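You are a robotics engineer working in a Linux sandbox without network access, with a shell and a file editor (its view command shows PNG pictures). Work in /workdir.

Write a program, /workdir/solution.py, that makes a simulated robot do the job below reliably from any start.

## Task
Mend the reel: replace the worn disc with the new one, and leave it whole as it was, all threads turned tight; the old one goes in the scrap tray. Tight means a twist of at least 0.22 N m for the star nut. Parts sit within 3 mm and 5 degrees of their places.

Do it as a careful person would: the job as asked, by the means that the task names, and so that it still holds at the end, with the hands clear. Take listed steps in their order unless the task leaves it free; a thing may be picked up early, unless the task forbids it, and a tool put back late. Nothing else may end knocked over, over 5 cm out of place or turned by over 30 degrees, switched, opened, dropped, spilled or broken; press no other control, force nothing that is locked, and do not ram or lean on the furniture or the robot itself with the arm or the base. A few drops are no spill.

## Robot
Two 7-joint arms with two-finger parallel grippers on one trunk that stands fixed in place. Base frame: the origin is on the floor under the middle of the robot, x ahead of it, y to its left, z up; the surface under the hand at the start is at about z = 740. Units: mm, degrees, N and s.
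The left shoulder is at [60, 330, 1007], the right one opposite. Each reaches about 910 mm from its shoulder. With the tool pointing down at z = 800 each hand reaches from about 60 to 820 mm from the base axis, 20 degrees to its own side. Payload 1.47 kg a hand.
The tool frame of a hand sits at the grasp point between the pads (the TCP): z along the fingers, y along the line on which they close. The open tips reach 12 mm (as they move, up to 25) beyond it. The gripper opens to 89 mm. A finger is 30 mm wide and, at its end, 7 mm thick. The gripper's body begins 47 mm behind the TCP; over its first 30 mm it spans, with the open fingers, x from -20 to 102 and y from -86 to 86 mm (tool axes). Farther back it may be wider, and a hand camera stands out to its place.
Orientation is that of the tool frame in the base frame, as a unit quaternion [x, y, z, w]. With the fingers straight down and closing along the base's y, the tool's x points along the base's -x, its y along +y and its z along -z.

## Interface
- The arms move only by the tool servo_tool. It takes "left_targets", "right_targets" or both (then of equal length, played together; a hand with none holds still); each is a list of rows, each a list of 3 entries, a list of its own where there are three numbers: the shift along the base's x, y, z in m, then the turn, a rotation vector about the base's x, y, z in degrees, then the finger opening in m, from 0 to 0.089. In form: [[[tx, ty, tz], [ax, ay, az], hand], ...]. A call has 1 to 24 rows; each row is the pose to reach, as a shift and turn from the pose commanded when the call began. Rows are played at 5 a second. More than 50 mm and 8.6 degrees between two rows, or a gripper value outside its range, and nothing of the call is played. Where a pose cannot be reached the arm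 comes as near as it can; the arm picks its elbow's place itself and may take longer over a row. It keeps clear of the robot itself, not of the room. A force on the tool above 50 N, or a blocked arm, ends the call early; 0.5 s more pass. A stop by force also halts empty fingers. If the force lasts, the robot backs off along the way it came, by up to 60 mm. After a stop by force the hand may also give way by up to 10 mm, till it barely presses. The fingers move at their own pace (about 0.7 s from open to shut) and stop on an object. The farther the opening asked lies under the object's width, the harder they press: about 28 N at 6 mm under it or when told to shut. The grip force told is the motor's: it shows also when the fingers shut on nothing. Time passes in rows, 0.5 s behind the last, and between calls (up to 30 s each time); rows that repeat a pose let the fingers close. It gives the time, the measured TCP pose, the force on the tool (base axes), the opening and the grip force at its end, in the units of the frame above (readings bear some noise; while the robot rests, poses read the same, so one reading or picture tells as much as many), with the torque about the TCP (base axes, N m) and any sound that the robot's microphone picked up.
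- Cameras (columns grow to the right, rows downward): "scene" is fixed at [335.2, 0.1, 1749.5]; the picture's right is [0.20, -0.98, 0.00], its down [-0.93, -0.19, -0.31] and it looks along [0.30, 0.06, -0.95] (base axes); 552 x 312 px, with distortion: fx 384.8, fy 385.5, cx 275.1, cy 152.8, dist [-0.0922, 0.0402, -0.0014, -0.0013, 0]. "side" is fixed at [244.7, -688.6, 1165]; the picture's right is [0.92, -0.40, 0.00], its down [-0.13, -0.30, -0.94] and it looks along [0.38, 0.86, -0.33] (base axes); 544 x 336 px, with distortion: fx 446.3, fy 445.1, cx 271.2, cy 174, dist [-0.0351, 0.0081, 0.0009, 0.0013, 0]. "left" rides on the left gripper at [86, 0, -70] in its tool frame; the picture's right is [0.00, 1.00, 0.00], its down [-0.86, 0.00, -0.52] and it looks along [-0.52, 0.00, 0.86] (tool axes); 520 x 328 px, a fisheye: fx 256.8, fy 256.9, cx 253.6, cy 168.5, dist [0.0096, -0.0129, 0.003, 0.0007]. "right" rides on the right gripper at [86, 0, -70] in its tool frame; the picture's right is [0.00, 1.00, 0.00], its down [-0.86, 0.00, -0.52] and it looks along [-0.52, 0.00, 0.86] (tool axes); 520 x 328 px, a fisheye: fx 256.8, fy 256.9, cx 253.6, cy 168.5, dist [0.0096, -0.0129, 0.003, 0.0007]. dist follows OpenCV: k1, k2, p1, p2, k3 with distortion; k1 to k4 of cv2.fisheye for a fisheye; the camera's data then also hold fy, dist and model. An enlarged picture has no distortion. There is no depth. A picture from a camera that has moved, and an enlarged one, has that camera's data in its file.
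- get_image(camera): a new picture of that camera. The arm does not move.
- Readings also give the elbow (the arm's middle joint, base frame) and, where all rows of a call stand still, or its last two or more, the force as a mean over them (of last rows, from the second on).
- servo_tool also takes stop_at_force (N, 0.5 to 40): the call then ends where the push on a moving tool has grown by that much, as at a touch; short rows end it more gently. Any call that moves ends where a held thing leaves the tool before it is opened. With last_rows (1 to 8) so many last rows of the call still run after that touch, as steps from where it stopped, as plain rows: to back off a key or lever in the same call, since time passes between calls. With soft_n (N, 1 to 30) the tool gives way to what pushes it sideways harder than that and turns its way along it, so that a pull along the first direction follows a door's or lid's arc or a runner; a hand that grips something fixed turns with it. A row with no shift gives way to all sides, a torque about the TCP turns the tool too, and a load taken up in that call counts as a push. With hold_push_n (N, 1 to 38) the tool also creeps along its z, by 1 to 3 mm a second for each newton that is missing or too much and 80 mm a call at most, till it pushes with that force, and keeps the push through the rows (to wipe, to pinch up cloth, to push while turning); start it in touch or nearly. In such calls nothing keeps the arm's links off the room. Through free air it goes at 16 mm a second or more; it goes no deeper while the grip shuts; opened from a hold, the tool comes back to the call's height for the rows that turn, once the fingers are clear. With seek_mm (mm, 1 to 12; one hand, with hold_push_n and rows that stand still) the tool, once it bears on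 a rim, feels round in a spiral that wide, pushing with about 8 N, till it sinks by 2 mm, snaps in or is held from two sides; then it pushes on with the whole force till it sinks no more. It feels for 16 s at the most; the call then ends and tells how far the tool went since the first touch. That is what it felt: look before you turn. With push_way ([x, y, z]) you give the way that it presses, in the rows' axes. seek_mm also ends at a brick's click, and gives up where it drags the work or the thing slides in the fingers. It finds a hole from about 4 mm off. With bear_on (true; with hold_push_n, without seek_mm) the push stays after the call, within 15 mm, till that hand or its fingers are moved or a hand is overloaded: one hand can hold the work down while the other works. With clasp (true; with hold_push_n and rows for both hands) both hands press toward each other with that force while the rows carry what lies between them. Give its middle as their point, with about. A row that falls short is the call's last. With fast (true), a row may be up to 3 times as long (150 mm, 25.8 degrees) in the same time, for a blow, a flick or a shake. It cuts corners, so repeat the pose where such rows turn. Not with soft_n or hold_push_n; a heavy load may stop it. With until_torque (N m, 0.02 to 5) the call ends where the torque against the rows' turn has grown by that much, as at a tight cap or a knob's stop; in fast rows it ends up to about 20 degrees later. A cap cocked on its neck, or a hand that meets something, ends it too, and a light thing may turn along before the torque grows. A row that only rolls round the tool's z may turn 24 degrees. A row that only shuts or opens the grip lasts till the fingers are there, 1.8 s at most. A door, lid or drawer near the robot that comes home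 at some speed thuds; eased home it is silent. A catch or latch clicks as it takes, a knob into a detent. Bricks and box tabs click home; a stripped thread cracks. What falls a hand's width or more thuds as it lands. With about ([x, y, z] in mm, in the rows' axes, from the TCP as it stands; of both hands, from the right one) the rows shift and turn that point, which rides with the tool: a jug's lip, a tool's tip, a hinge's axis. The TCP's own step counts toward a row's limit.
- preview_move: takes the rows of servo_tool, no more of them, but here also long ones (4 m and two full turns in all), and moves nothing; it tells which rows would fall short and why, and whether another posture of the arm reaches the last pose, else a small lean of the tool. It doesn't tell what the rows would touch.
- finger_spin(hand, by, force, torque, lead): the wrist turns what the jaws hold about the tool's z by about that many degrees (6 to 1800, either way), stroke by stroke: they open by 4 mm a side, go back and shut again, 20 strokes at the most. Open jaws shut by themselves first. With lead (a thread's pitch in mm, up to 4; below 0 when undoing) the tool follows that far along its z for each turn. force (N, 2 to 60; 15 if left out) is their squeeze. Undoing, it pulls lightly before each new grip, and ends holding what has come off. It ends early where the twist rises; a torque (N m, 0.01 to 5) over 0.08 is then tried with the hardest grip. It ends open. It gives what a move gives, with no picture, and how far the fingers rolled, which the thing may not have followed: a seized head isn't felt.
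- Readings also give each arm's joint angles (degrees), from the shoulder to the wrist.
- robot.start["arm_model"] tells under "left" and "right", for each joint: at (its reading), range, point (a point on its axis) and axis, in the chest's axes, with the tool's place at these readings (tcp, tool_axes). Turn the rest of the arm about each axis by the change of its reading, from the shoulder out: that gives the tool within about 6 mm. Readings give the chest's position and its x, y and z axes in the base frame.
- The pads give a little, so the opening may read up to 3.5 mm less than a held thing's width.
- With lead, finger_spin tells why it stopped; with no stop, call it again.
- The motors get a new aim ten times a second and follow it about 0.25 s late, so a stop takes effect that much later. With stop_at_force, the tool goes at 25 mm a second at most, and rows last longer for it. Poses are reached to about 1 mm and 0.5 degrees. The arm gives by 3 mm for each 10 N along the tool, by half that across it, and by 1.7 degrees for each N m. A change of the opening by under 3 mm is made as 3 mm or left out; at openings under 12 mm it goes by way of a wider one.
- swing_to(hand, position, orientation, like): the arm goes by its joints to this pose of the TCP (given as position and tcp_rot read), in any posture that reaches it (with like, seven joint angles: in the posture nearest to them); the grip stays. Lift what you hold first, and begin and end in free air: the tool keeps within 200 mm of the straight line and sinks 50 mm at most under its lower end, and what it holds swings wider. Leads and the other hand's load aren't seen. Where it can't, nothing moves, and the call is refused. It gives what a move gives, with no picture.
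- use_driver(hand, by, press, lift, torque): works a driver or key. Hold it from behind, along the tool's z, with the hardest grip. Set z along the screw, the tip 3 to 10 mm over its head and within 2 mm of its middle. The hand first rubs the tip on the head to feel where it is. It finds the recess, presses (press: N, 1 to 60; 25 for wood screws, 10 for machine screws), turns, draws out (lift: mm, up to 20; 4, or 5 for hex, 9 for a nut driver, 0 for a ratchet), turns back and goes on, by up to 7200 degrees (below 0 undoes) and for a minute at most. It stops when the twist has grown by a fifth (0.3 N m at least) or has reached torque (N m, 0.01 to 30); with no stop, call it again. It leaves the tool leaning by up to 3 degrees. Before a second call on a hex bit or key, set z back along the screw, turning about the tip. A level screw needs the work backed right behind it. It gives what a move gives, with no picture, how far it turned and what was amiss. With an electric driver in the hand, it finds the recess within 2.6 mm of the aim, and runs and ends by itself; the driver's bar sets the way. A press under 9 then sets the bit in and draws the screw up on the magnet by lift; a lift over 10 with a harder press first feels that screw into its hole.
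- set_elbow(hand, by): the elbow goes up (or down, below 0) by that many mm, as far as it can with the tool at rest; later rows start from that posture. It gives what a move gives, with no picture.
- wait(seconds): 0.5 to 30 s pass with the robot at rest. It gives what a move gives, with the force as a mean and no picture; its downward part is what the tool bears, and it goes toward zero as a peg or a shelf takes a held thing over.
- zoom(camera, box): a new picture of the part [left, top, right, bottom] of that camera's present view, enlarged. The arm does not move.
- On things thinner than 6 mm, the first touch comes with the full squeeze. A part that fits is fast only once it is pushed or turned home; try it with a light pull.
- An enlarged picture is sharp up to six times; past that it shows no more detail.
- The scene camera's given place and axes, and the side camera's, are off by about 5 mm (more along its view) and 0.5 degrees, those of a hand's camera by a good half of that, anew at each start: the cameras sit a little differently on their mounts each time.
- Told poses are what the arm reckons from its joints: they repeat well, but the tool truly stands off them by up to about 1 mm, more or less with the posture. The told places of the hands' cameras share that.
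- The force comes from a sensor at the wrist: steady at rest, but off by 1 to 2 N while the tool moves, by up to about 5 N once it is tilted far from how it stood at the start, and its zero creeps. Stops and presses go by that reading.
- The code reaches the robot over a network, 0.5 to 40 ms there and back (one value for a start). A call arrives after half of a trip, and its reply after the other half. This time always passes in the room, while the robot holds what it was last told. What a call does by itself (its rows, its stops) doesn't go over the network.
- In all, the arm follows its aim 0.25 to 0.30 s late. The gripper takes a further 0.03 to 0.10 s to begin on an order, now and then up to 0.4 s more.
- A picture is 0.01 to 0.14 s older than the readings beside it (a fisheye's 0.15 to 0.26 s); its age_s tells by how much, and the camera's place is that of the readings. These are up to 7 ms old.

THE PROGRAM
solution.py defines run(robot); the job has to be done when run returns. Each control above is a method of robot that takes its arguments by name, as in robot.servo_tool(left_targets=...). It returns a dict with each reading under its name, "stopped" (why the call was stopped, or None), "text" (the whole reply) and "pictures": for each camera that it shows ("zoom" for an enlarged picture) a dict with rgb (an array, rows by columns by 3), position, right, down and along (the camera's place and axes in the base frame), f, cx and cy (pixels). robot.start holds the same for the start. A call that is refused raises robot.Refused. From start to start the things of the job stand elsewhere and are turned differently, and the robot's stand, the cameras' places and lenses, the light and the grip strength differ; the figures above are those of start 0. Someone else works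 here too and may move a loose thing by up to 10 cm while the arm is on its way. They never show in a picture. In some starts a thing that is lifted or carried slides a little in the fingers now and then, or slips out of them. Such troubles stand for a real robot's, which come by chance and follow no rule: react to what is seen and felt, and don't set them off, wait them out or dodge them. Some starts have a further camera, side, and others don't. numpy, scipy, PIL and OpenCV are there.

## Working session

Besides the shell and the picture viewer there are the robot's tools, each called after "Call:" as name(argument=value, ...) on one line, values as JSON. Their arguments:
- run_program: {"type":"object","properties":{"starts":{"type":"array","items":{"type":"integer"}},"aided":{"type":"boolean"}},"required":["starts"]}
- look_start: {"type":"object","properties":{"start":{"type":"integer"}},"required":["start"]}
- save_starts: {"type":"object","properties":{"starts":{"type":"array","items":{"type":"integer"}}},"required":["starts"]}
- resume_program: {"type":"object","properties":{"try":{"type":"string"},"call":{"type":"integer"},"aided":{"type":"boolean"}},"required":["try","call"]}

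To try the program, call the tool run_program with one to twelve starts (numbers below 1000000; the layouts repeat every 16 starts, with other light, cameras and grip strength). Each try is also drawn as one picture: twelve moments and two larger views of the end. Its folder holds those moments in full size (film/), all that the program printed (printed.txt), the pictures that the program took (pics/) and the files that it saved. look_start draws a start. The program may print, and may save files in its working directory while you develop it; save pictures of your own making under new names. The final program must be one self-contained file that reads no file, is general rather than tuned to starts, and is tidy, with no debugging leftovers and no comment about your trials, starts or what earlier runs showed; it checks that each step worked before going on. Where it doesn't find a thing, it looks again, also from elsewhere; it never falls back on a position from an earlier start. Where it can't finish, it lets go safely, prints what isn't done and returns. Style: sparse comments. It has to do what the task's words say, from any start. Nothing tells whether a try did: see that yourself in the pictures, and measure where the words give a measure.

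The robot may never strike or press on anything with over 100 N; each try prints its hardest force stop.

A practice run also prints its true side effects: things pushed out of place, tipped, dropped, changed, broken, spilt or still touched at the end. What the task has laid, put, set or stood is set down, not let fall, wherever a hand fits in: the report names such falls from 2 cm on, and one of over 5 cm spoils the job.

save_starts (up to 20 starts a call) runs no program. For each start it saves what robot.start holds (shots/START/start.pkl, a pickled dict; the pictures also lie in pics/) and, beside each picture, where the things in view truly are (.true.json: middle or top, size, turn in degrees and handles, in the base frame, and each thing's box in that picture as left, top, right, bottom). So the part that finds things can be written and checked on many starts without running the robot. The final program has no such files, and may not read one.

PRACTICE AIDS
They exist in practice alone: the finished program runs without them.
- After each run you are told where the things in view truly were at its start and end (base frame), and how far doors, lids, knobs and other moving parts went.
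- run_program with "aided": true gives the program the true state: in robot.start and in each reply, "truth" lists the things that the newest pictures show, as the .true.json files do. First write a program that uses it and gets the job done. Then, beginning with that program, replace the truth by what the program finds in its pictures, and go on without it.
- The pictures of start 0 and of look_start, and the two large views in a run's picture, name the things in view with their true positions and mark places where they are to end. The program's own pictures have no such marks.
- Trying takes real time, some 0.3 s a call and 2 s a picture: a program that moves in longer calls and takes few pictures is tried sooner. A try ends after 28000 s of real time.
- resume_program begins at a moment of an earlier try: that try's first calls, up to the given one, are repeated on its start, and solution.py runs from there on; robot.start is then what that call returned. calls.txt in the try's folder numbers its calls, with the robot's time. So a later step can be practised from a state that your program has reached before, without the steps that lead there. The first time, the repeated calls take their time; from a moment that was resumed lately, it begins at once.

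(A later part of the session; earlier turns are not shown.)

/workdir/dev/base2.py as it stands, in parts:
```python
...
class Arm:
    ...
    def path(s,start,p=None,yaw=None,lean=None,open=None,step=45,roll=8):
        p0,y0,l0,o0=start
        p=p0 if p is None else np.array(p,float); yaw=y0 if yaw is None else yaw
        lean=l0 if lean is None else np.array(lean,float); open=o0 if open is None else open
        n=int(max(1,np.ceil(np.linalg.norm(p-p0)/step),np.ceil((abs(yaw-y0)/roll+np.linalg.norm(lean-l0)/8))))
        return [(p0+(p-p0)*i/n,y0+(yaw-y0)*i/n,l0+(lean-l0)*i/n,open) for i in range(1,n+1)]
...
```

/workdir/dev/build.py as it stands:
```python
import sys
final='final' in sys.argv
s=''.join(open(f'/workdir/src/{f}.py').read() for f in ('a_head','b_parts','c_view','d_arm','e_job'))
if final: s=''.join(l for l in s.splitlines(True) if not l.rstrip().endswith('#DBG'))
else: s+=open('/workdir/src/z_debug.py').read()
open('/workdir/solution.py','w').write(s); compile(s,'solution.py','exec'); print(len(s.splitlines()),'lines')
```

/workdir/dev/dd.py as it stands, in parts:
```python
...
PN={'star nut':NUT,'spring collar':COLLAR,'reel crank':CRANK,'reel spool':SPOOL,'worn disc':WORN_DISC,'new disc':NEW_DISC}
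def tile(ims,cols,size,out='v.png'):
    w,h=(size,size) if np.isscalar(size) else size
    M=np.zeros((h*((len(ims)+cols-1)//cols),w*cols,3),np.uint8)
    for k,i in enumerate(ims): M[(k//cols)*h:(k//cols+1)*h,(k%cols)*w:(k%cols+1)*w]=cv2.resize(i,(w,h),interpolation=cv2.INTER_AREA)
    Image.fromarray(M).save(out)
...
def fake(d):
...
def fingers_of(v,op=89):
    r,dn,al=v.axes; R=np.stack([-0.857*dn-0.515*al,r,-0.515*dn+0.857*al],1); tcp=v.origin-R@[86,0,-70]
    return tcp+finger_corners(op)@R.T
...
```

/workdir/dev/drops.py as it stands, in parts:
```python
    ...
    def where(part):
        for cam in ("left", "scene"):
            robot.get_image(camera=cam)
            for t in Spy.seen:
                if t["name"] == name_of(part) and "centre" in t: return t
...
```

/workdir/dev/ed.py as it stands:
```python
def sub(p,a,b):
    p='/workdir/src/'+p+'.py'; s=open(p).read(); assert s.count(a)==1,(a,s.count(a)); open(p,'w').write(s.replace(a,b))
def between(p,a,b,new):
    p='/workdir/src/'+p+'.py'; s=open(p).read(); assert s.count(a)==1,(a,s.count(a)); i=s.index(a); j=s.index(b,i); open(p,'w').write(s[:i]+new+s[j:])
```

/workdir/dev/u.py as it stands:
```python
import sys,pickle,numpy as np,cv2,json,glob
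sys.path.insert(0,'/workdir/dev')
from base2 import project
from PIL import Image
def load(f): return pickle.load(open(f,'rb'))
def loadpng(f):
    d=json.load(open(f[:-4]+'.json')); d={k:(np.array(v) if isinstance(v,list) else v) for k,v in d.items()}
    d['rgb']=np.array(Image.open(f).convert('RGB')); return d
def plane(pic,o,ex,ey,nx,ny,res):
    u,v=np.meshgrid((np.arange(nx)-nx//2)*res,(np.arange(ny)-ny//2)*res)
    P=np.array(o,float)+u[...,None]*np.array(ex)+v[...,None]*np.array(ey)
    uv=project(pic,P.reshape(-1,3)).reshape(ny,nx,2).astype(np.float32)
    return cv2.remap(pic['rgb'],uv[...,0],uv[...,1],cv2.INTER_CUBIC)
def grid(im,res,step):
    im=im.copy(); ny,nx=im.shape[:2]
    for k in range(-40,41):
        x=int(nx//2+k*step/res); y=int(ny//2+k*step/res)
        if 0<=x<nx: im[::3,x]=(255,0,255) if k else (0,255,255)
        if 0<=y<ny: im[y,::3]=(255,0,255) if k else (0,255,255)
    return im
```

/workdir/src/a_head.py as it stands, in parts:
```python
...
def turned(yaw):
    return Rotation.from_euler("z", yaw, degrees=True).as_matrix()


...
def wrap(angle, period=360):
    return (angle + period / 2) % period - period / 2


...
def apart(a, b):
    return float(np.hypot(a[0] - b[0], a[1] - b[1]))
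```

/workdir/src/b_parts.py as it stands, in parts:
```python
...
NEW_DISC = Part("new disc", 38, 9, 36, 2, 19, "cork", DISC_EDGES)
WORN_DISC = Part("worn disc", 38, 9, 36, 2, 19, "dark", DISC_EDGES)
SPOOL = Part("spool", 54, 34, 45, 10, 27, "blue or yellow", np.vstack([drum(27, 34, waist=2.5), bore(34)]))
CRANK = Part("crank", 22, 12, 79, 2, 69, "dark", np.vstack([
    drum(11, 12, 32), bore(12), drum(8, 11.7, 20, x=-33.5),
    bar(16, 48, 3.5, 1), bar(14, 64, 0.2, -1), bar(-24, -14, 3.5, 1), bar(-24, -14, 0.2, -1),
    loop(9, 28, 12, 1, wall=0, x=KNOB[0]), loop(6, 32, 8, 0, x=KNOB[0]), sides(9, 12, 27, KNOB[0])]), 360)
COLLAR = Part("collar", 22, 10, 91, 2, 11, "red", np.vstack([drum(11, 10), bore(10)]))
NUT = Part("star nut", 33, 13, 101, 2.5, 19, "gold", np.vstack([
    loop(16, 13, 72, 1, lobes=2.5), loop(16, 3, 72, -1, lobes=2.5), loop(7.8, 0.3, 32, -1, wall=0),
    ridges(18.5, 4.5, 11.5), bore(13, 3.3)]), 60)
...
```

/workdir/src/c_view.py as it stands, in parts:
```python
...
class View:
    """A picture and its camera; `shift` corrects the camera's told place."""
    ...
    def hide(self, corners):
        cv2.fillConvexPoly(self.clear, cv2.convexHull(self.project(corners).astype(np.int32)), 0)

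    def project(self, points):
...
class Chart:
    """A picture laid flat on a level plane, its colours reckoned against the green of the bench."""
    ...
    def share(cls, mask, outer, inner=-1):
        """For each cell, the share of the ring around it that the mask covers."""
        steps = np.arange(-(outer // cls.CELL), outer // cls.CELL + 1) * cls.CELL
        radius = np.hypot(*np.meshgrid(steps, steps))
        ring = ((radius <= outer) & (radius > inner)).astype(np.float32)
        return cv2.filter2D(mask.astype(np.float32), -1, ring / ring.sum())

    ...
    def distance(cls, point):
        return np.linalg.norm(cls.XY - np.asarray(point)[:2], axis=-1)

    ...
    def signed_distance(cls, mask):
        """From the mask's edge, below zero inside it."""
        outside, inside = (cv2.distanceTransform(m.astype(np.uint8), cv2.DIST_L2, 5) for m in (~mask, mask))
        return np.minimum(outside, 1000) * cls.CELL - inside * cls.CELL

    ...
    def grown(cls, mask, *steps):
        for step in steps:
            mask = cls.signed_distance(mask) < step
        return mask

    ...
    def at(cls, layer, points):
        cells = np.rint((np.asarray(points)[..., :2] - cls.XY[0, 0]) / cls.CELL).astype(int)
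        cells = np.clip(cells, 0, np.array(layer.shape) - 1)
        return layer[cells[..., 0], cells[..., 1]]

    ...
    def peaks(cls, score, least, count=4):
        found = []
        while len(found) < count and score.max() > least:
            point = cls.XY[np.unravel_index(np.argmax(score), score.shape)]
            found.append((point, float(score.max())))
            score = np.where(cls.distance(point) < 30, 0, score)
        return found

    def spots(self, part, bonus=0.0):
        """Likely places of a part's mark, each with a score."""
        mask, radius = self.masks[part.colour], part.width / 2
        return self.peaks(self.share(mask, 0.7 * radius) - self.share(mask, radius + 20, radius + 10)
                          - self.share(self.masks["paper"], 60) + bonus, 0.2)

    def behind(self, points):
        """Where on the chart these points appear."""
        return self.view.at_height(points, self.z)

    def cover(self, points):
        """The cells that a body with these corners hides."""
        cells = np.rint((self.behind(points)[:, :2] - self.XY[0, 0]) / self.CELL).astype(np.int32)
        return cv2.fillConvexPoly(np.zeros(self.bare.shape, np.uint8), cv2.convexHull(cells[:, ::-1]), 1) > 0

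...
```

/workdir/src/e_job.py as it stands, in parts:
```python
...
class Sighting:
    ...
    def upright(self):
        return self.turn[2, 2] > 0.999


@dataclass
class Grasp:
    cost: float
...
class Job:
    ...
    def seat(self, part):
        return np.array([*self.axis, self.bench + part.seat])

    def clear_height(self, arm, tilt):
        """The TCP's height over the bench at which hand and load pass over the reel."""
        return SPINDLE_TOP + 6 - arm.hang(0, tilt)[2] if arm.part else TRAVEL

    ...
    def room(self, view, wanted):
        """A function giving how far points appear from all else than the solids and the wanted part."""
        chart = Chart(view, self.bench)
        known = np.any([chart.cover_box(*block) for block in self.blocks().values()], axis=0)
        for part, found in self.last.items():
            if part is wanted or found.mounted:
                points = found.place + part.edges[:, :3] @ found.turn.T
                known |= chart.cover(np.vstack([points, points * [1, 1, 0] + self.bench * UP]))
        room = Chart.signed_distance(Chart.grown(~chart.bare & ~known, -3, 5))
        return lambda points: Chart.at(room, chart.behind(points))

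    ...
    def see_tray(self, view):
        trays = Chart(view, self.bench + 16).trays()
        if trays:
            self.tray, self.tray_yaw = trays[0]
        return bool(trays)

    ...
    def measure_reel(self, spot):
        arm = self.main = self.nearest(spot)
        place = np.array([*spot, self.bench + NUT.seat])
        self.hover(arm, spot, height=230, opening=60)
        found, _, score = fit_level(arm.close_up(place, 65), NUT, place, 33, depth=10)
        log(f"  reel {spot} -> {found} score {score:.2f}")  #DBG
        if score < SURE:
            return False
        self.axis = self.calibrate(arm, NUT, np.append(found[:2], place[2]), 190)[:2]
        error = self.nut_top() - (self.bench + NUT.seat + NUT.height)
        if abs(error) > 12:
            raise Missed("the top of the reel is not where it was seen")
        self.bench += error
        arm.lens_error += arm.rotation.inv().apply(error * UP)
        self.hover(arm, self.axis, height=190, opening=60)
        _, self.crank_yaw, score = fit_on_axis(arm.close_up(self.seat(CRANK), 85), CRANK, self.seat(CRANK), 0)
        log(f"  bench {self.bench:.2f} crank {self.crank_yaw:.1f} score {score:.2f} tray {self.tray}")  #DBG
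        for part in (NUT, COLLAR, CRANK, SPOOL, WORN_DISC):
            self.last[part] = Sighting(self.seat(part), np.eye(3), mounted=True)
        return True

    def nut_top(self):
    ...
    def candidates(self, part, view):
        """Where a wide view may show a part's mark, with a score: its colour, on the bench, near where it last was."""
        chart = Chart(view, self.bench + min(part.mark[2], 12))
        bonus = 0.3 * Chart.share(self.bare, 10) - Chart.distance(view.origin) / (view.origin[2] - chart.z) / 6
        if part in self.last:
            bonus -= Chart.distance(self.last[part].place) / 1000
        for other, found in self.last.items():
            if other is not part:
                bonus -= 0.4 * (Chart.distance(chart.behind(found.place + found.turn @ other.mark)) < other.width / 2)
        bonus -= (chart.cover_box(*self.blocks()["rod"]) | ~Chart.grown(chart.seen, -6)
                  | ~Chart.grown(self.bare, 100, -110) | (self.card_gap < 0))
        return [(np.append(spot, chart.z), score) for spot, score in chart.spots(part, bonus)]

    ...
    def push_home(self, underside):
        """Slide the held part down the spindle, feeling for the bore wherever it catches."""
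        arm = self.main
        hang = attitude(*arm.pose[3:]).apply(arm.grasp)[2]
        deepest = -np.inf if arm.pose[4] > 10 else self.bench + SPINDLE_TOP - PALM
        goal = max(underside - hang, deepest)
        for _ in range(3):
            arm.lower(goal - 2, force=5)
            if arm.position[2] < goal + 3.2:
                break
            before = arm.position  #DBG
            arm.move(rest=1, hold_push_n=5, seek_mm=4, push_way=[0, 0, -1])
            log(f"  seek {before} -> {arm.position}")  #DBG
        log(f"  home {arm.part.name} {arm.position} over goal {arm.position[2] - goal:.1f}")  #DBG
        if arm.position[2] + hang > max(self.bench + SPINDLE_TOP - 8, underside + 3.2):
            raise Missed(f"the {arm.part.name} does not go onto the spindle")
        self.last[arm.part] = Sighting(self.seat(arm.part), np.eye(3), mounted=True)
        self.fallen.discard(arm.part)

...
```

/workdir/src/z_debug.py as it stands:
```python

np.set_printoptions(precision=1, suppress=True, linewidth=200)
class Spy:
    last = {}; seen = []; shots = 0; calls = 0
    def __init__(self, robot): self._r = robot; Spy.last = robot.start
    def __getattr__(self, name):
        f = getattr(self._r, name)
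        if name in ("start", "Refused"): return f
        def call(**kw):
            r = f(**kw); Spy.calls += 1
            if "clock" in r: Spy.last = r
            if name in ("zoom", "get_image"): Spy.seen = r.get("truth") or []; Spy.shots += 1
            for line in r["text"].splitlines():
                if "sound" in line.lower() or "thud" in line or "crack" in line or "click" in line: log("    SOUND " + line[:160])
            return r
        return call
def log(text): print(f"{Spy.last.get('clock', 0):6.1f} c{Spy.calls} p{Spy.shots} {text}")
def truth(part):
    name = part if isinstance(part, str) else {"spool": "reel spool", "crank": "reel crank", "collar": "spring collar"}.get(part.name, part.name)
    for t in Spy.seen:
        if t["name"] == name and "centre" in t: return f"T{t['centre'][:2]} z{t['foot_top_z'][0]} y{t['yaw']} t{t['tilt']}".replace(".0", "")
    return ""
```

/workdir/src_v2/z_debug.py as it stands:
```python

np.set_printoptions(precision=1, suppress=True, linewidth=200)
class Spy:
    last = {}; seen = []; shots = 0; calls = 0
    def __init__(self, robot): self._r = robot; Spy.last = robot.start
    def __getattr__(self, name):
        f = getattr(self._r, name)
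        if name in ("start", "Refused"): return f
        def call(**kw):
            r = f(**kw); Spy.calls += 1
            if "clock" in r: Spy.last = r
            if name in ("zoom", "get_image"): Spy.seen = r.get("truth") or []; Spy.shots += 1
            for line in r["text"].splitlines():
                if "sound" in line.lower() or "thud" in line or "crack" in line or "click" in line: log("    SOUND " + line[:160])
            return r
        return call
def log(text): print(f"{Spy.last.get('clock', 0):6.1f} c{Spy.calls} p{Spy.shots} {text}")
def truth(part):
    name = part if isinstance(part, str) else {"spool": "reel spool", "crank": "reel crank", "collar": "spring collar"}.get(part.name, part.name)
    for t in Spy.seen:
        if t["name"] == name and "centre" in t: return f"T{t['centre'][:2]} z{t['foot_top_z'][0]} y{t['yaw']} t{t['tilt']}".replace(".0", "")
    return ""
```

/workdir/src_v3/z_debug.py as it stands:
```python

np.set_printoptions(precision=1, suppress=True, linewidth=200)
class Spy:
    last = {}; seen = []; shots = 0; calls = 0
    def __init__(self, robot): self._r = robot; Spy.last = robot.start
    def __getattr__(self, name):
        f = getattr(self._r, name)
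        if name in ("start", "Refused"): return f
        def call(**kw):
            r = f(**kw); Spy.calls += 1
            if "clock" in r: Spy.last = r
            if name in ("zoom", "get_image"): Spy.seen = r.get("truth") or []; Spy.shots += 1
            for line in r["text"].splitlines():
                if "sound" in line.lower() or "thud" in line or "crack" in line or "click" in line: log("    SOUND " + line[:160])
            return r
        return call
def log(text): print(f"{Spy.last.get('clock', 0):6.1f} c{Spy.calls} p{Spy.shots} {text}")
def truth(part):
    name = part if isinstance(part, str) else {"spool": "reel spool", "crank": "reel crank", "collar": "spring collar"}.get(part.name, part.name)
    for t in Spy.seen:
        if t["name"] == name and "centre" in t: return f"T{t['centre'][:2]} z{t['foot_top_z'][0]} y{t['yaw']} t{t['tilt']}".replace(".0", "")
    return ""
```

```bash
cd /workdir && cat > dev/t12.py <<'E'
from dd import *
import sys
for k in [int(a) for a in sys.argv[1:]]:
    st=load(f'shots/{k}/start.pkl')
    T={}
    for f in glob.glob(f'shots/{k}/pics/*.true.json'):
        d=json.load(open(f)); d=d if isinstance(d,list) else d.get('things',d)
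        for t in d:
            if 'centre' in t: T[t['name']]=t
    class R: start=st
    j=Job(R); views=[a.view(a.lens) for a in j.arms]; reels=[]
    for view in views:
        chart = Chart(view, j.bench + 5)
        j.bare, j.paper = j.bare | chart.bare, j.paper | chart.masks["paper"]
        reels += Chart(view, j.bench + 68).reels(); j.see_tray(view)
    card = Chart.grown(Chart.share(j.paper & ~j.bare, 10) > 0.6, 30, -30) & ~j.bare
    j.card_gap = Chart.signed_distance(Chart.grown(card, -25, 25))
    reels=sorted(reels,key=lambda r:-r[1]); ax=np.array(T['star nut']['centre'][:2],float)
    j.axis=ax; j.crank_yaw=-90
    for part in (NUT, COLLAR, CRANK, SPOOL, WORN_DISC): j.last[part] = Sighting(j.seat(part), np.eye(3), mounted=True)
    discs=sorted([d for v in views for d in j.candidates(NEW_DISC,v)],key=lambda d:-d[1])
    print(k,'reel',[(round(apart(s,ax)),round(c,2)) for s,c in reels[:3]],'gap',round(float(Chart.at(j.card_gap,ax))),
      'tray',None if j.tray is None else (round(apart(j.tray,T['scrap tray']['centre'])),round(wrap(j.tray_yaw-T['scrap tray']['yaw'],180))),
      'disc',[(round(apart(s,T['new disc']['centre'])),round(c,2)) for s,c in discs[:4]],flush=True)
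E
timeout 500 python3 dev/t12.py $(seq 0 15)
```

```text
0 reel [(10, 0.3), (16, 0.23), (32, 0.16)] gap 232 tray (4, 0) disc [(4, 0.84), (9, 0.83), (410, 0.3), (284, 0.3)]Traceback (most recent call last):
  File "/workdir/dev/t12.py", line 23, in <module>
    'tray',None if j.tray is None else (round(apart(j.tray,T['scrap tray']['centre'])),round(wrap(j.tray_yaw-T['scrap tray']['yaw'],180))),
                                                           ~^^^^^^^^^^^^^^
KeyError: 'scrap tray'
```

Call:
save_starts(starts=[16,17,18,19,20,21,22,23,24,25,26,27,28,29,30,31,32,33,34,35])

```text
shots/16: start.pkl, pics/000_scene.true.json, pics/000_right.true.json, pics/000_left.true.json, pics/000_side.true.json
shots/17: start.pkl, pics/000_scene.true.json, pics/000_right.true.json, pics/000_left.true.json, pics/000_side.true.json
shots/18: start.pkl, pics/000_scene.true.json, pics/000_right.true.json, pics/000_left.true.json, pics/000_side.true.json
shots/19: start.pkl, pics/000_scene.true.json, pics/000_right.true.json, pics/000_left.true.json, pics/000_side.true.json
shots/20: start.pkl, pics/000_scene.true.json, pics/000_right.true.json, pics/000_left.true.json, pics/000_side.true.json
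shots/21: start.pkl, pics/000_scene.true.json, pics/000_right.true.json, pics/000_left.true.json, pics/000_side.true.json
shots/22: start.pkl, pics/000_scene.true.json, pics/000_right.true.json, pics/000_left.true.json, pics/000_side.true.json
shots/23: start.pkl, pics/000_scene.true.json, pics/000_right.true.json, pics/000_left.true.json, pics/000_side.true.json
shots/24: start.pkl, pics/000_scene.true.json, pics/000_right.true.json, pics/000_left.true.json, pics/000_side.true.json
shots/25: start.pkl, pics/000_scene.true.json, pics/000_right.true.json, pics/000_left.true.json, pics/000_side.true.json
shots/26: start.pkl, pics/000_scene.true.json, pics/000_right.true.json, pics/000_left.true.json, pics/000_side.true.json
shots/27: start.pkl, pics/000_scene.true.json, pics/000_right.true.json, pics/000_left.true.json, pics/000_side.true.json
shots/28: start.pkl, pics/000_scene.true.json, pics/000_right.true.json, pics/000_left.true.json, pics/000_side.true.json
shots/29: start.pkl, pics/000_scene.true.json, pics/000_right.true.json, pics/000_left.true.json, pics/000_side.true.json
shots/30: start.pkl, pics/000_scene.true.json, pics/000_right.true.json, pics/000_left.true.json, pics/000_side.true.json
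shots/31: start.pkl, pics/000_scene.true.json, pics/000_right.true.json, pics/000_left.true.json, pics/000_side.true.json
shots/32: start.pkl, pics/000_scene.true.json, pics/000_right.true.json, pics/000_left.true.json, pics/000_side.true.json
shots/33: start.pkl, pics/000_scene.true.json, pics/000_right.true.json, pics/000_left.true.json, pics/000_side.true.json
shots/34: start.pkl, pics/000_scene.true.json, pics/000_right.true.json, pics/000_left.true.json, pics/000_side.true.json
shots/35: start.pkl, pics/000_scene.true.json, pics/000_right.true.json, pics/000_left.true.json, pics/000_side.true.json
```

```bash
cd /workdir && python3 - <<'E'
import json,glob
for k in (1,2):
  for f in sorted(glob.glob(f'shots/{k}/pics/*.true.json')):
    d=json.load(open(f)); d=d if isinstance(d,list) else d.get('things',d)
    print(k,f[-22:],[(t['name'],'centre' in t) for t in d])
d=json.load(open('shots/1/pics/000_scene.true.json'))
print([t for t in d if 'tray' in t['name']])
E
```

```text
1 ics/000_left.true.json [('new disc', True), ('reel spool', True), ('reel crank', True), ('spring collar', True), ('star nut', True), ('worn disc', True), ('scrap tray', False)]
1 cs/000_right.true.json [('new disc', True), ('reel spool', True), ('reel crank', True), ('spring collar', True), ('star nut', True), ('worn disc', True), ('scrap tray', False)]
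1 cs/000_scene.true.json [('new disc', True), ('reel spool', True), ('reel crank', True), ('spring collar', True), ('star nut', True), ('worn disc', True), ('scrap tray', False)]
1 ics/000_side.true.json [('new disc', True), ('reel spool', True), ('reel crank', True), ('spring collar', True), ('star nut', True), ('worn disc', True), ('scrap tray', False)]
2 ics/000_left.true.json [('new disc', True), ('reel spool', True), ('reel crank', True), ('spring collar', True), ('star nut', True), ('worn disc', True), ('scrap tray', False), ('scrap tray', True)]
2 cs/000_right.true.json [('new disc', True), ('reel spool', True), ('reel crank', True), ('spring collar', True), ('star nut', True), ('worn disc', True), ('scrap tray', False), ('scrap tray', True)]
2 cs/000_scene.true.json [('new disc', True), ('reel spool', True), ('reel crank', True), ('spring collar', True), ('star nut', True), ('worn disc', True), ('scrap tray', False), ('scrap tray', True)]
2 ics/000_side.true.json [('new disc', True), ('reel spool', True), ('reel crank', True), ('spring collar', True), ('star nut', True), ('worn disc', True), ('scrap tray', False), ('scrap tray', True)]Traceback (most recent call last):
  File "<stdin>", line 7, in <module>
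TypeError: string indices must be integers, not 'str'
```

```bash
cd /workdir && python3 - <<'E'
import json,glob
for k in (1,2):
    d=json.load(open(f'shots/{k}/pics/000_scene.true.json')); d=d['things']
    print([t for t in d if 'tray' in t['name']])
E
```

```text
[{'name': 'scrap tray', 'top': [696.0, -198.0, 744.0], 'size': [110.0, 90.0], 'yaw': -88.0}]
[{'name': 'scrap tray', 'top': [653.0, -77.0, 744.0], 'size': [110.0, 90.0], 'yaw': 180.0}, {'name': 'scrap tray', 'centre': [653.0, -77.0, 752.0], 'size': [120.0, 100.0, 24.0], 'yaw': 180.0, 'tilt': 0, 'foot_top_z': [740.0, 764.0], 'box': [322, 172, 370, 226]}]
```

```bash
cd /workdir && sed -i "s/if 'centre' in t: T\[t\['name'\]\]=t/if 'centre' in t or 'top' in t: T[t['name']]={**t,'centre':t.get('centre',t.get('top'))}/" dev/t12.py && timeout 570 python3 dev/t12.py $(seq 0 35)
```

```text
0 reel [(10, 0.3), (16, 0.23), (32, 0.16)] gap 232 tray (4, 0) disc [(4, 0.84), (9, 0.83), (410, 0.3), (284, 0.3)]
1 reel [(21, 0.27), (20, 0.21), (28, 0.14)] gap 133 tray (3, 1) disc [(7, 0.86), (1, 0.8), (448, 0.3), (252, 0.3)]
2 reel [(14, 0.26), (20, 0.19), (31, 0.13)] gap 209 tray (7, 0) disc [(9, 0.85), (193, 0.61), (398, 0.3), (352, 0.3)]
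3 reel [(18, 0.27), (20, 0.13), (38, 0.1)] gap 138 tray (4, -1) disc [(9, 0.87), (12, 0.82), (320, 0.3), (278, 0.3)]
4 reel [(20, 0.28), (37, 0.13), (36, 0.1)] gap 225 tray (3, 1) disc [(8, 0.89), (6, 0.85), (310, 0.33), (222, 0.3)]
5 reel [(20, 0.27), (14, 0.26), (41, 0.16)] gap 176 tray (2, 0) disc [(8, 0.84), (5, 0.82), (393, 0.3), (332, 0.3)]
6 reel [(26, 0.26), (22, 0.25), (22, 0.17)] gap 217 tray (6, 0) disc [(8, 0.86), (11, 0.86), (220, 0.3), (349, 0.3)]
7 reel [(19, 0.3), (23, 0.27), (18, 0.15)] gap 120 tray (5, 0) disc [(8, 0.89), (17, 0.86), (381, 0.3), (509, 0.3)]
8 reel [(24, 0.23), (30, 0.22), (21, 0.14)] gap 183 tray (6, 0) disc [(8, 0.89), (10, 0.89), (212, 0.3), (187, 0.3)]
9 reel [(10, 0.28), (24, 0.19), (40, 0.18)] gap 161 tray (1, 0) disc [(7, 0.9), (8, 0.9), (227, 0.3), (246, 0.3)]
10 reel [(14, 0.25), (16, 0.23), (33, 0.15)] gap 138 tray (5, 0) disc [(8, 0.89), (3, 0.82), (397, 0.3), (225, 0.3)]
11 reel [(4, 0.33), (30, 0.13), (32, 0.12)] gap 182 tray (1, -1) disc [(5, 0.78), (135, 0.52), (544, 0.3), (458, 0.29)]
12 reel [(30, 0.3), (26, 0.25), (3, 0.21)] gap 160 tray (4, -1) disc [(9, 0.9), (9, 0.89), (283, 0.3), (294, 0.3)]
13 reel [(24, 0.29), (16, 0.24), (26, 0.15)] gap 195 tray (4, 0) disc [(7, 0.89), (4, 0.85), (323, 0.3), (206, 0.3)]
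14 reel [(15, 0.26), (14, 0.22), (40, 0.12)] gap 164 tray (2, -1) disc [(8, 0.84), (2, 0.81), (396, 0.3), (349, 0.3)]
15 reel [(24, 0.27), (16, 0.24), (20, 0.14)] gap 247 tray (3, 0) disc [(9, 0.86), (9, 0.84), (316, 0.3), (395, 0.3)]
16 reel [(16, 0.3), (8, 0.23), (37, 0.16)] gap 229 tray (9, 0) disc [(13, 0.86), (2, 0.81), (330, 0.3), (355, 0.3)]
17 reel [(12, 0.28), (22, 0.21), (31, 0.15)] gap 56 tray (4, 0) disc [(7, 0.9), (7, 0.78), (449, 0.3), (194, 0.3)]
18 reel [(17, 0.3), (24, 0.22), (36, 0.14)] gap 201 tray (5, 0) disc [(11, 0.85), (8, 0.84), (429, 0.3), (325, 0.3)]
19 reel [(18, 0.26), (19, 0.24), (38, 0.14)] gap 146 tray (5, 0) disc [(8, 0.95), (16, 0.93), (238, 0.3), (307, 0.3)]
20 reel [(11, 0.28), (16, 0.27), (30, 0.16)] gap 234 tray (2, 0) disc [(7, 0.88), (3, 0.85), (264, 0.3), (252, 0.3)]
21 reel [(2, 0.3), (22, 0.25), (31, 0.16)] gap 182 tray (5, 0) disc [(16, 0.95), (9, 0.83), (327, 0.34), (401, 0.3)]
22 reel [(13, 0.27), (26, 0.13), (50, 0.09)] gap 220 tray (5, -1) disc [(297, 0.98), (7, 0.91), (6, 0.82), (337, 0.3)]
23 reel [(16, 0.28), (29, 0.12), (39, 0.09)] gap 122 tray (3, 1) disc [(8, 0.86), (20, 0.85), (459, 0.3), (389, 0.3)]
24 reel [(10, 0.29), (22, 0.26), (38, 0.17)] gap 187 tray (4, -1) disc [(10, 0.91), (12, 0.85), (193, 0.3), (256, 0.3)]
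25 reel [(13, 0.29), (18, 0.26), (33, 0.17)] gap 163 tray (2, 0) disc [(12, 0.91), (8, 0.87), (256, 0.3), (259, 0.3)]
26 reel [(8, 0.29), (22, 0.25), (38, 0.17)] gap 138 tray (1, 0) disc [(6, 0.91), (13, 0.79), (152, 0.3), (446, 0.3)]
27 reel [(21, 0.3), (18, 0.16), (42, 0.14)] gap 172 tray (5, 0) disc [(9, 0.77), (561, 0.3), (465, 0.29), (545, 0.29)]
28 reel [(11, 0.3), (26, 0.21), (41, 0.16)] gap 168 tray (3, -1) disc [(11, 0.86), (7, 0.82), (236, 0.3), (261, 0.3)]
29 reel [(10, 0.29), (20, 0.28), (48, 0.16)] gap 190 tray (5, 0) disc [(11, 0.91), (11, 0.89), (234, 0.3), (253, 0.3)]
30 reel [(14, 0.3), (24, 0.26), (40, 0.16)] gap 145 tray (2, -1) disc [(8, 0.87), (5, 0.78), (364, 0.3), (432, 0.3)]
31 reel [(22, 0.25), (37, 0.11), (21, 0.11)] gap 252 tray (2, 0) disc [(13, 0.85), (9, 0.85), (326, 0.3), (404, 0.3)]
32 reel [(16, 0.3), (6, 0.24), (34, 0.15)] gap 234 tray (7, 0) disc [(12, 0.82), (13, 0.82), (342, 0.3), (335, 0.3)]
33 reel [(7, 0.29), (26, 0.25), (30, 0.18)] gap 106 tray (2, 1) disc [(7, 0.89), (5, 0.78), (185, 0.3), (472, 0.3)]
34 reel [(9, 0.29), (12, 0.25), (38, 0.18)] gap 206 tray (2, 0) disc [(9, 0.84), (1, 0.78), (432, 0.3), (367, 0.3)]
35 reel [(18, 0.27), (31, 0.14), (31, 0.09)] gap 80 tray (6, 0) disc [(9, 0.89), (7, 0.84), (295, 0.3), (327, 0.3)]
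```

```bash
cd /workdir && cat dev/t9.py; python3 - <<'E'
import sys; sys.path.insert(0,'dev')
from dd import *
st=load('shots/22/start.pkl')
tile([st['pictures'][c]['rgb'] for c in ('left','right','scene')]+[load('shots/17/start.pkl')['pictures']['left']['rgb']],2,(780,492))
E
```

```text
from dd import *
import collections
ranks=collections.defaultdict(list); bad=[]; rng=np.random.default_rng(0)
for f in sorted(glob.glob('runs/01[45]*/d_*.pkl'))[::1]:
    d=load(f); v=View(d['wide'],d['shift']); ch=Chart(v,d['bench']+10)
    for t in d['all']:
        if t['name'] not in PN or 'centre' not in t: continue
        p=PN[t['name']]; c=np.array(t['centre'],float)
        if len(sys.argv)>1 and p.name[:4] not in sys.argv: continue
        if apart(c,d['axis'])<20 and c[2]>775: continue
        j=fake(d); j.last[p]=Sighting(np.append((c[:2]+d['axis'])/2,900),np.eye(3))
        if p is CRANK: c=c+turned(t['yaw'])@[46,0,0]
        px=v.project(c)
        if px[1]>195 or px.min()<12 or px[0]>505: continue
        s=j.candidates(p,v,fingers_of(v)); cb=ch.behind(c[None])[0]
        r=[i for i,q in enumerate(s) if apart(q,cb)<(22 if p in (CRANK,SPOOL) else 12)]
        ranks[p.name].append(r[0] if r else 9)
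        if not r or r[0]>1:
            im=v.picture['rgb'].copy(); cv2.circle(im,tuple(px.astype(int)),25,(0,255,255),1)
            for i,q in enumerate(s): cv2.putText(im,'%d'%i,tuple(v.project(q).astype(int)),0,0.6,(255,0,255),2)
            cv2.putText(im,p.name+f[7:24],(5,320),0,0.7,(255,255,255),2); bad.append(im)
for n,r in ranks.items(): print(n,sorted(collections.Counter(r).items()))
print(len(bad)); tile(bad[::max(1,len(bad)//16)][:16],4,(390,246))
```

View /workdir/v.png

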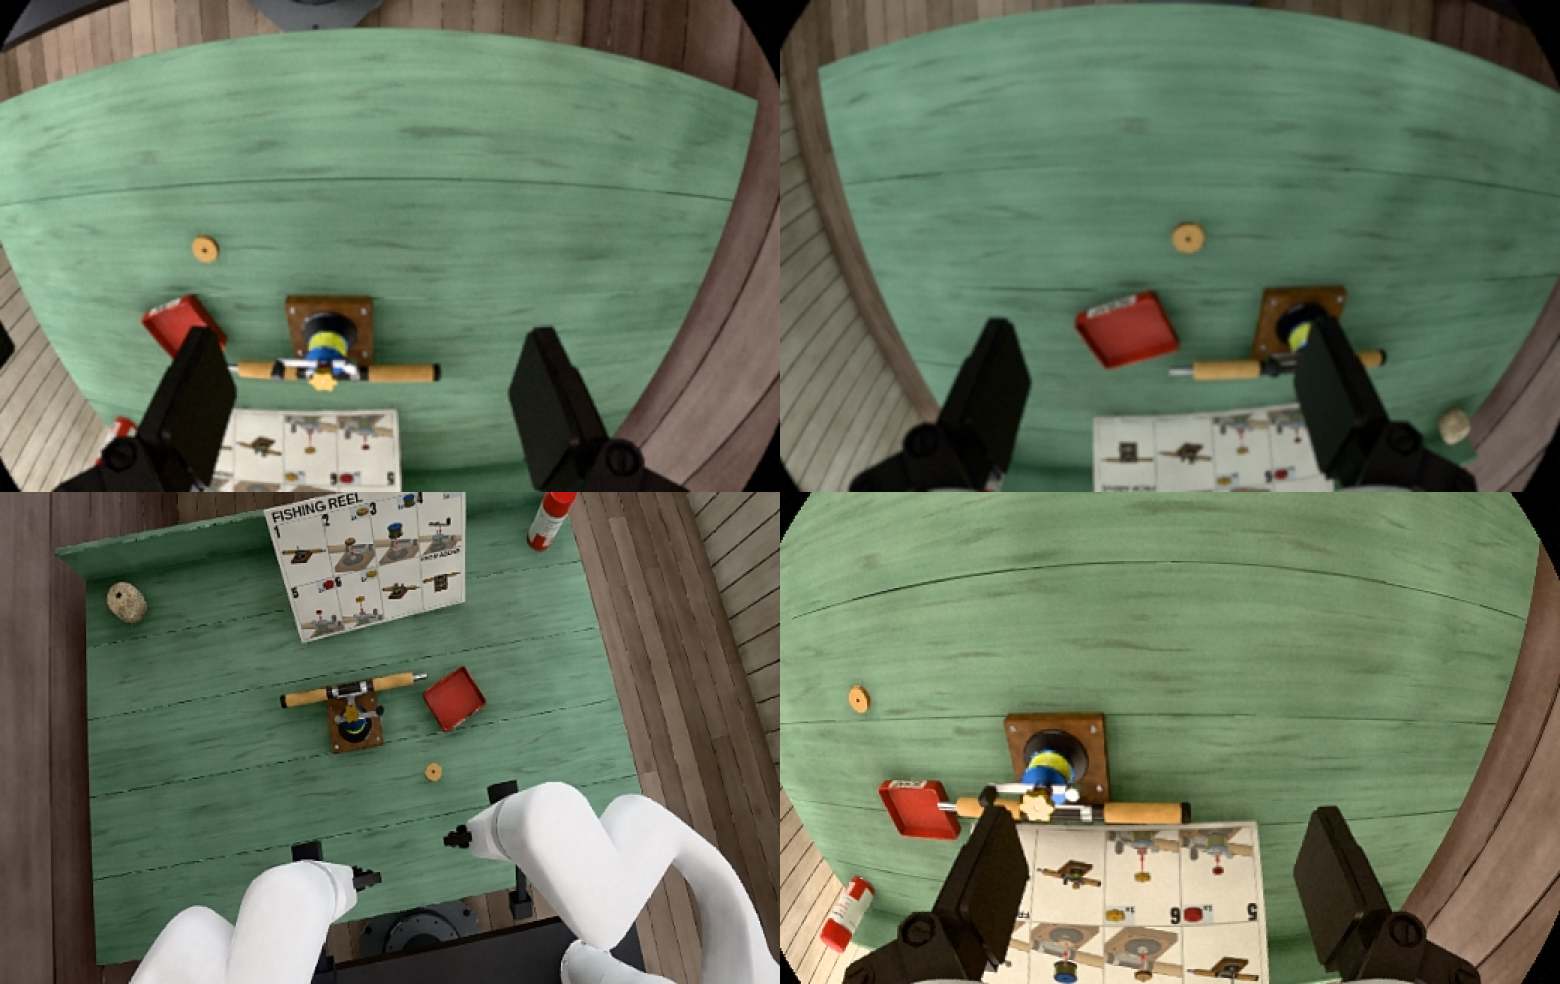

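```bash
cd /workdir && python3 - <<'E'
import sys; sys.path.insert(0,'dev')
from ed import *
sub('e_job',"""                bonus -= 0.4 * (Chart.distance(chart.behind(found.place + found.turn @ other.mark)) < other.width / 2)
""","""                bonus -= 0.4 * chart.cover(found.points(other))
""")
sub('e_job',"""                points = found.place + part.edges[:, :3] @ found.turn.T
""","""                points = found.points(part)
""")
sub('e_job',"""        return self.turn[2, 2] > 0.999
""","""        return self.turn[2, 2] > 0.999

    def points(self, part):
        return self.place + part.edges[:, :3] @ self.turn.T
""")
sub('e_job',"""            self.last[part] = Sighting(self.seat(part), np.eye(3), mounted=True)
        return True
""","""            self.last[part] = self.seated(part)
        return True
""")
sub('e_job',"""        self.last[arm.part] = Sighting(self.seat(arm.part), np.eye(3), mounted=True)
""","""        self.last[arm.part] = self.seated(arm.part)
""")
sub('e_job',"""    def clear_height(self""","""    def seated(self, part):
        return Sighting(self.seat(part), turned(self.crank_yaw), mounted=True)

    def clear_height(self""")
sub('c_view',"""        return self.peaks(self.share(mask, 0.7 * radius) - self.share(mask, radius + 20, radius + 10)
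                          - self.share(self.masks["paper"], 60) + bonus, 0.2)
""","""        inside = self.share(mask, 0.7 * radius)
        around = self.share(mask, radius + 20, radius + 10) + self.share(self.masks["paper"], 60)
        return self.peaks(np.where(inside > 0.15, inside - around + bonus, 0), 0.2)
""")
E
sed -i 's/j.last\[part\] = Sighting(j.seat(part), np.eye(3), mounted=True)/j.last[part] = j.seated(part)/' dev/t12.py
cat > dev/t9.py <<'E'
from dd import *
import collections
ranks=collections.defaultdict(list); counts=collections.defaultdict(list); bad=[]; rng=np.random.default_rng(0)
for f in sorted(glob.glob('runs/01[45]*/d_*.pkl'))[::2]:
    d=load(f); v=View(d['wide'],d['shift']); ch=Chart(v,d['bench']+10)
    for c in fingers_of(v): v.hide(c)
    for t in d['all']:
        if t['name'] not in PN or 'centre' not in t: continue
        p=PN[t['name']]; c=np.array(t['centre'],float)
        if len(sys.argv)>1 and p.name[:4] not in sys.argv: continue
        if apart(c,d['axis'])<20 and c[2]>775: continue
        j=fake(d); j.last[p]=Sighting(np.append((c[:2]+d['axis'])/2,900),np.eye(3))
        if p is CRANK: c=c+turned(t['yaw'])@[46,0,0]
        px=v.project(c)
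        if px[1]>195 or px.min()<12 or px[0]>505: continue
        s=[q for q,_ in j.candidates(p,v)]; cb=ch.behind(c[None])[0]
        r=[i for i,q in enumerate(s) if apart(q,cb)<(22 if p in (CRANK,SPOOL) else 12)]
        ranks[p.name].append(r[0] if r else 9); counts[p.name].append(len(s))
        if not r or r[0]>1:
            im=v.picture['rgb'].copy(); cv2.circle(im,tuple(px.astype(int)),25,(0,255,255),1)
            for i,q in enumerate(s): cv2.putText(im,'%d'%i,tuple(v.project(q).astype(int)),0,0.6,(255,0,255),2)
            cv2.putText(im,p.name+f[7:24],(5,320),0,0.7,(255,255,255),2); bad.append(im)
for n,r in ranks.items(): print(n,sorted(collections.Counter(r).items()),np.mean(counts[n]))
print(len(bad)); tile(bad[::max(1,len(bad)//16)][:16],4,(390,246))
E
(timeout 570 python3 dev/t12.py 2 11 21 22 27 > /tmp/a.txt &) ; timeout 570 python3 dev/t9.py; cat /tmp/a.txt
```

```text
collar [(0, 57), (9, 2)] 2.169491525423729
star nut [(0, 72)] 2.75
new disc [(0, 43), (9, 6)] 1.836734693877551
crank [(0, 33), (1, 2), (2, 1)] 3.9722222222222223
spool [(0, 30)] 3.8666666666666667
worn disc [(0, 17), (9, 3)] 3.9
12
2 reel [(14, 0.26), (20, 0.19), (31, 0.13)] gap 209 tray (7, 0) disc [(9, 0.85), (193, 0.21)]
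11 reel [(4, 0.33), (30, 0.13), (32, 0.12)] gap 182 tray (1, -1) disc [(5, 0.78), (141, 0.35)]
21 reel [(2, 0.3), (22, 0.25), (31, 0.16)] gap 182 tray (5, 0) disc [(16, 0.95), (9, 0.83), (327, 0.34), (275, 0.27)]
22 reel [(13, 0.27), (26, 0.13), (50, 0.09)] gap 220 tray (5, -1) disc [(7, 0.91), (6, 0.82), (297, 0.58)]
27 reel [(21, 0.3), (18, 0.16), (42, 0.14)] gap 172 tray (5, 0) disc [(9, 0.77)]
```

View /workdir/v.png

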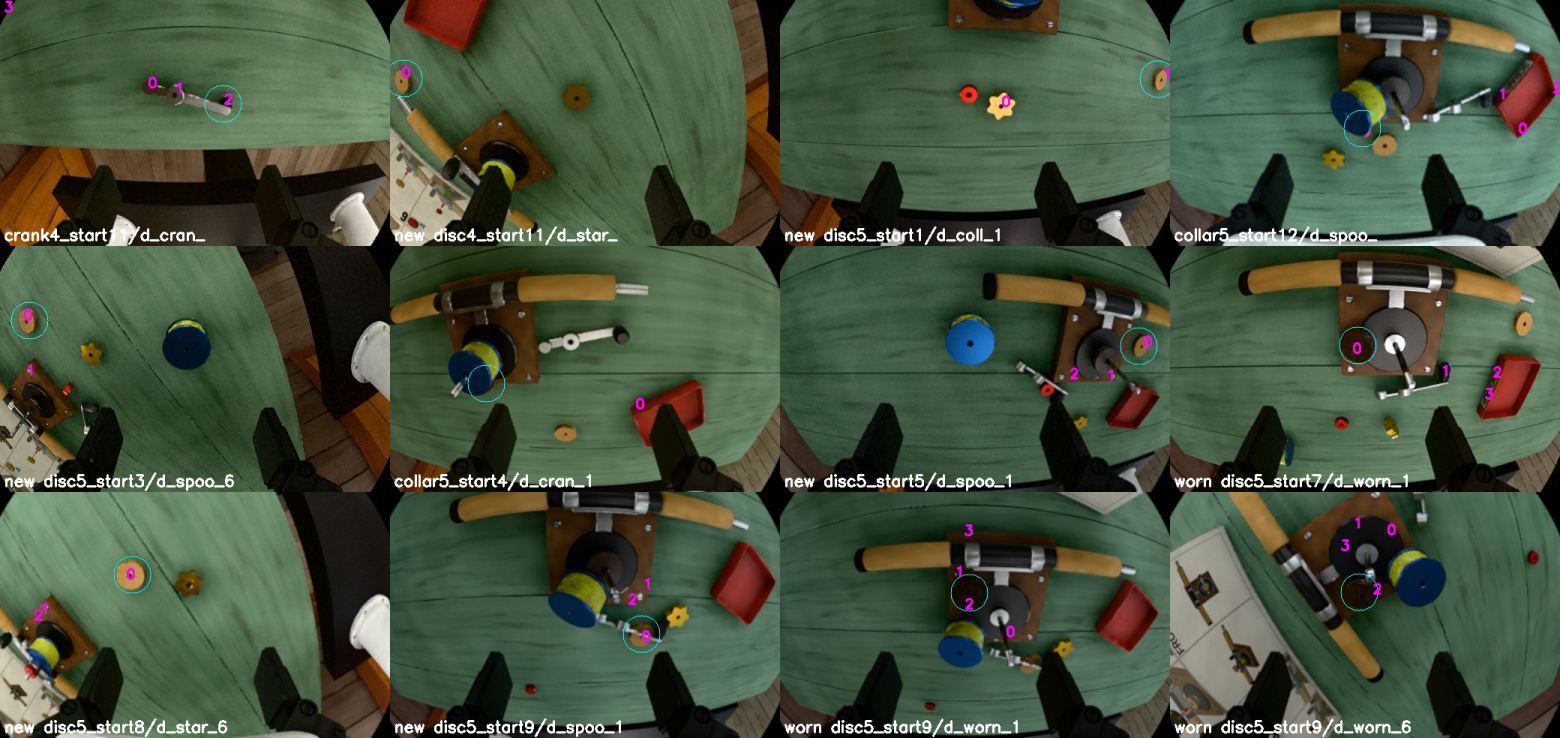

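```bash
cd /workdir && python3 dev/build.py
```

```text
1467 lines
```

```bash
cd /workdir && python3 - <<'E'
import sys; sys.path.insert(0,'dev')
from ed import *
sub('c_view',"inside = self.share(mask, 0.7 * radius)","inside = 0.75 * self.share(mask, 0.7 * radius) + 0.25 * self.share(mask, radius)")
E
timeout 570 python3 dev/t9.py; python3 dev/build.py
```

```text
collar [(0, 57), (9, 2)] 1.9491525423728813
star nut [(0, 72)] 2.5972222222222223
new disc [(0, 43), (9, 6)] 1.7142857142857142
crank [(0, 31), (1, 4), (2, 1)] 3.9444444444444446
spool [(0, 30)] 3.7666666666666666
worn disc [(0, 18), (9, 2)] 3.8
11
1467 lines
```

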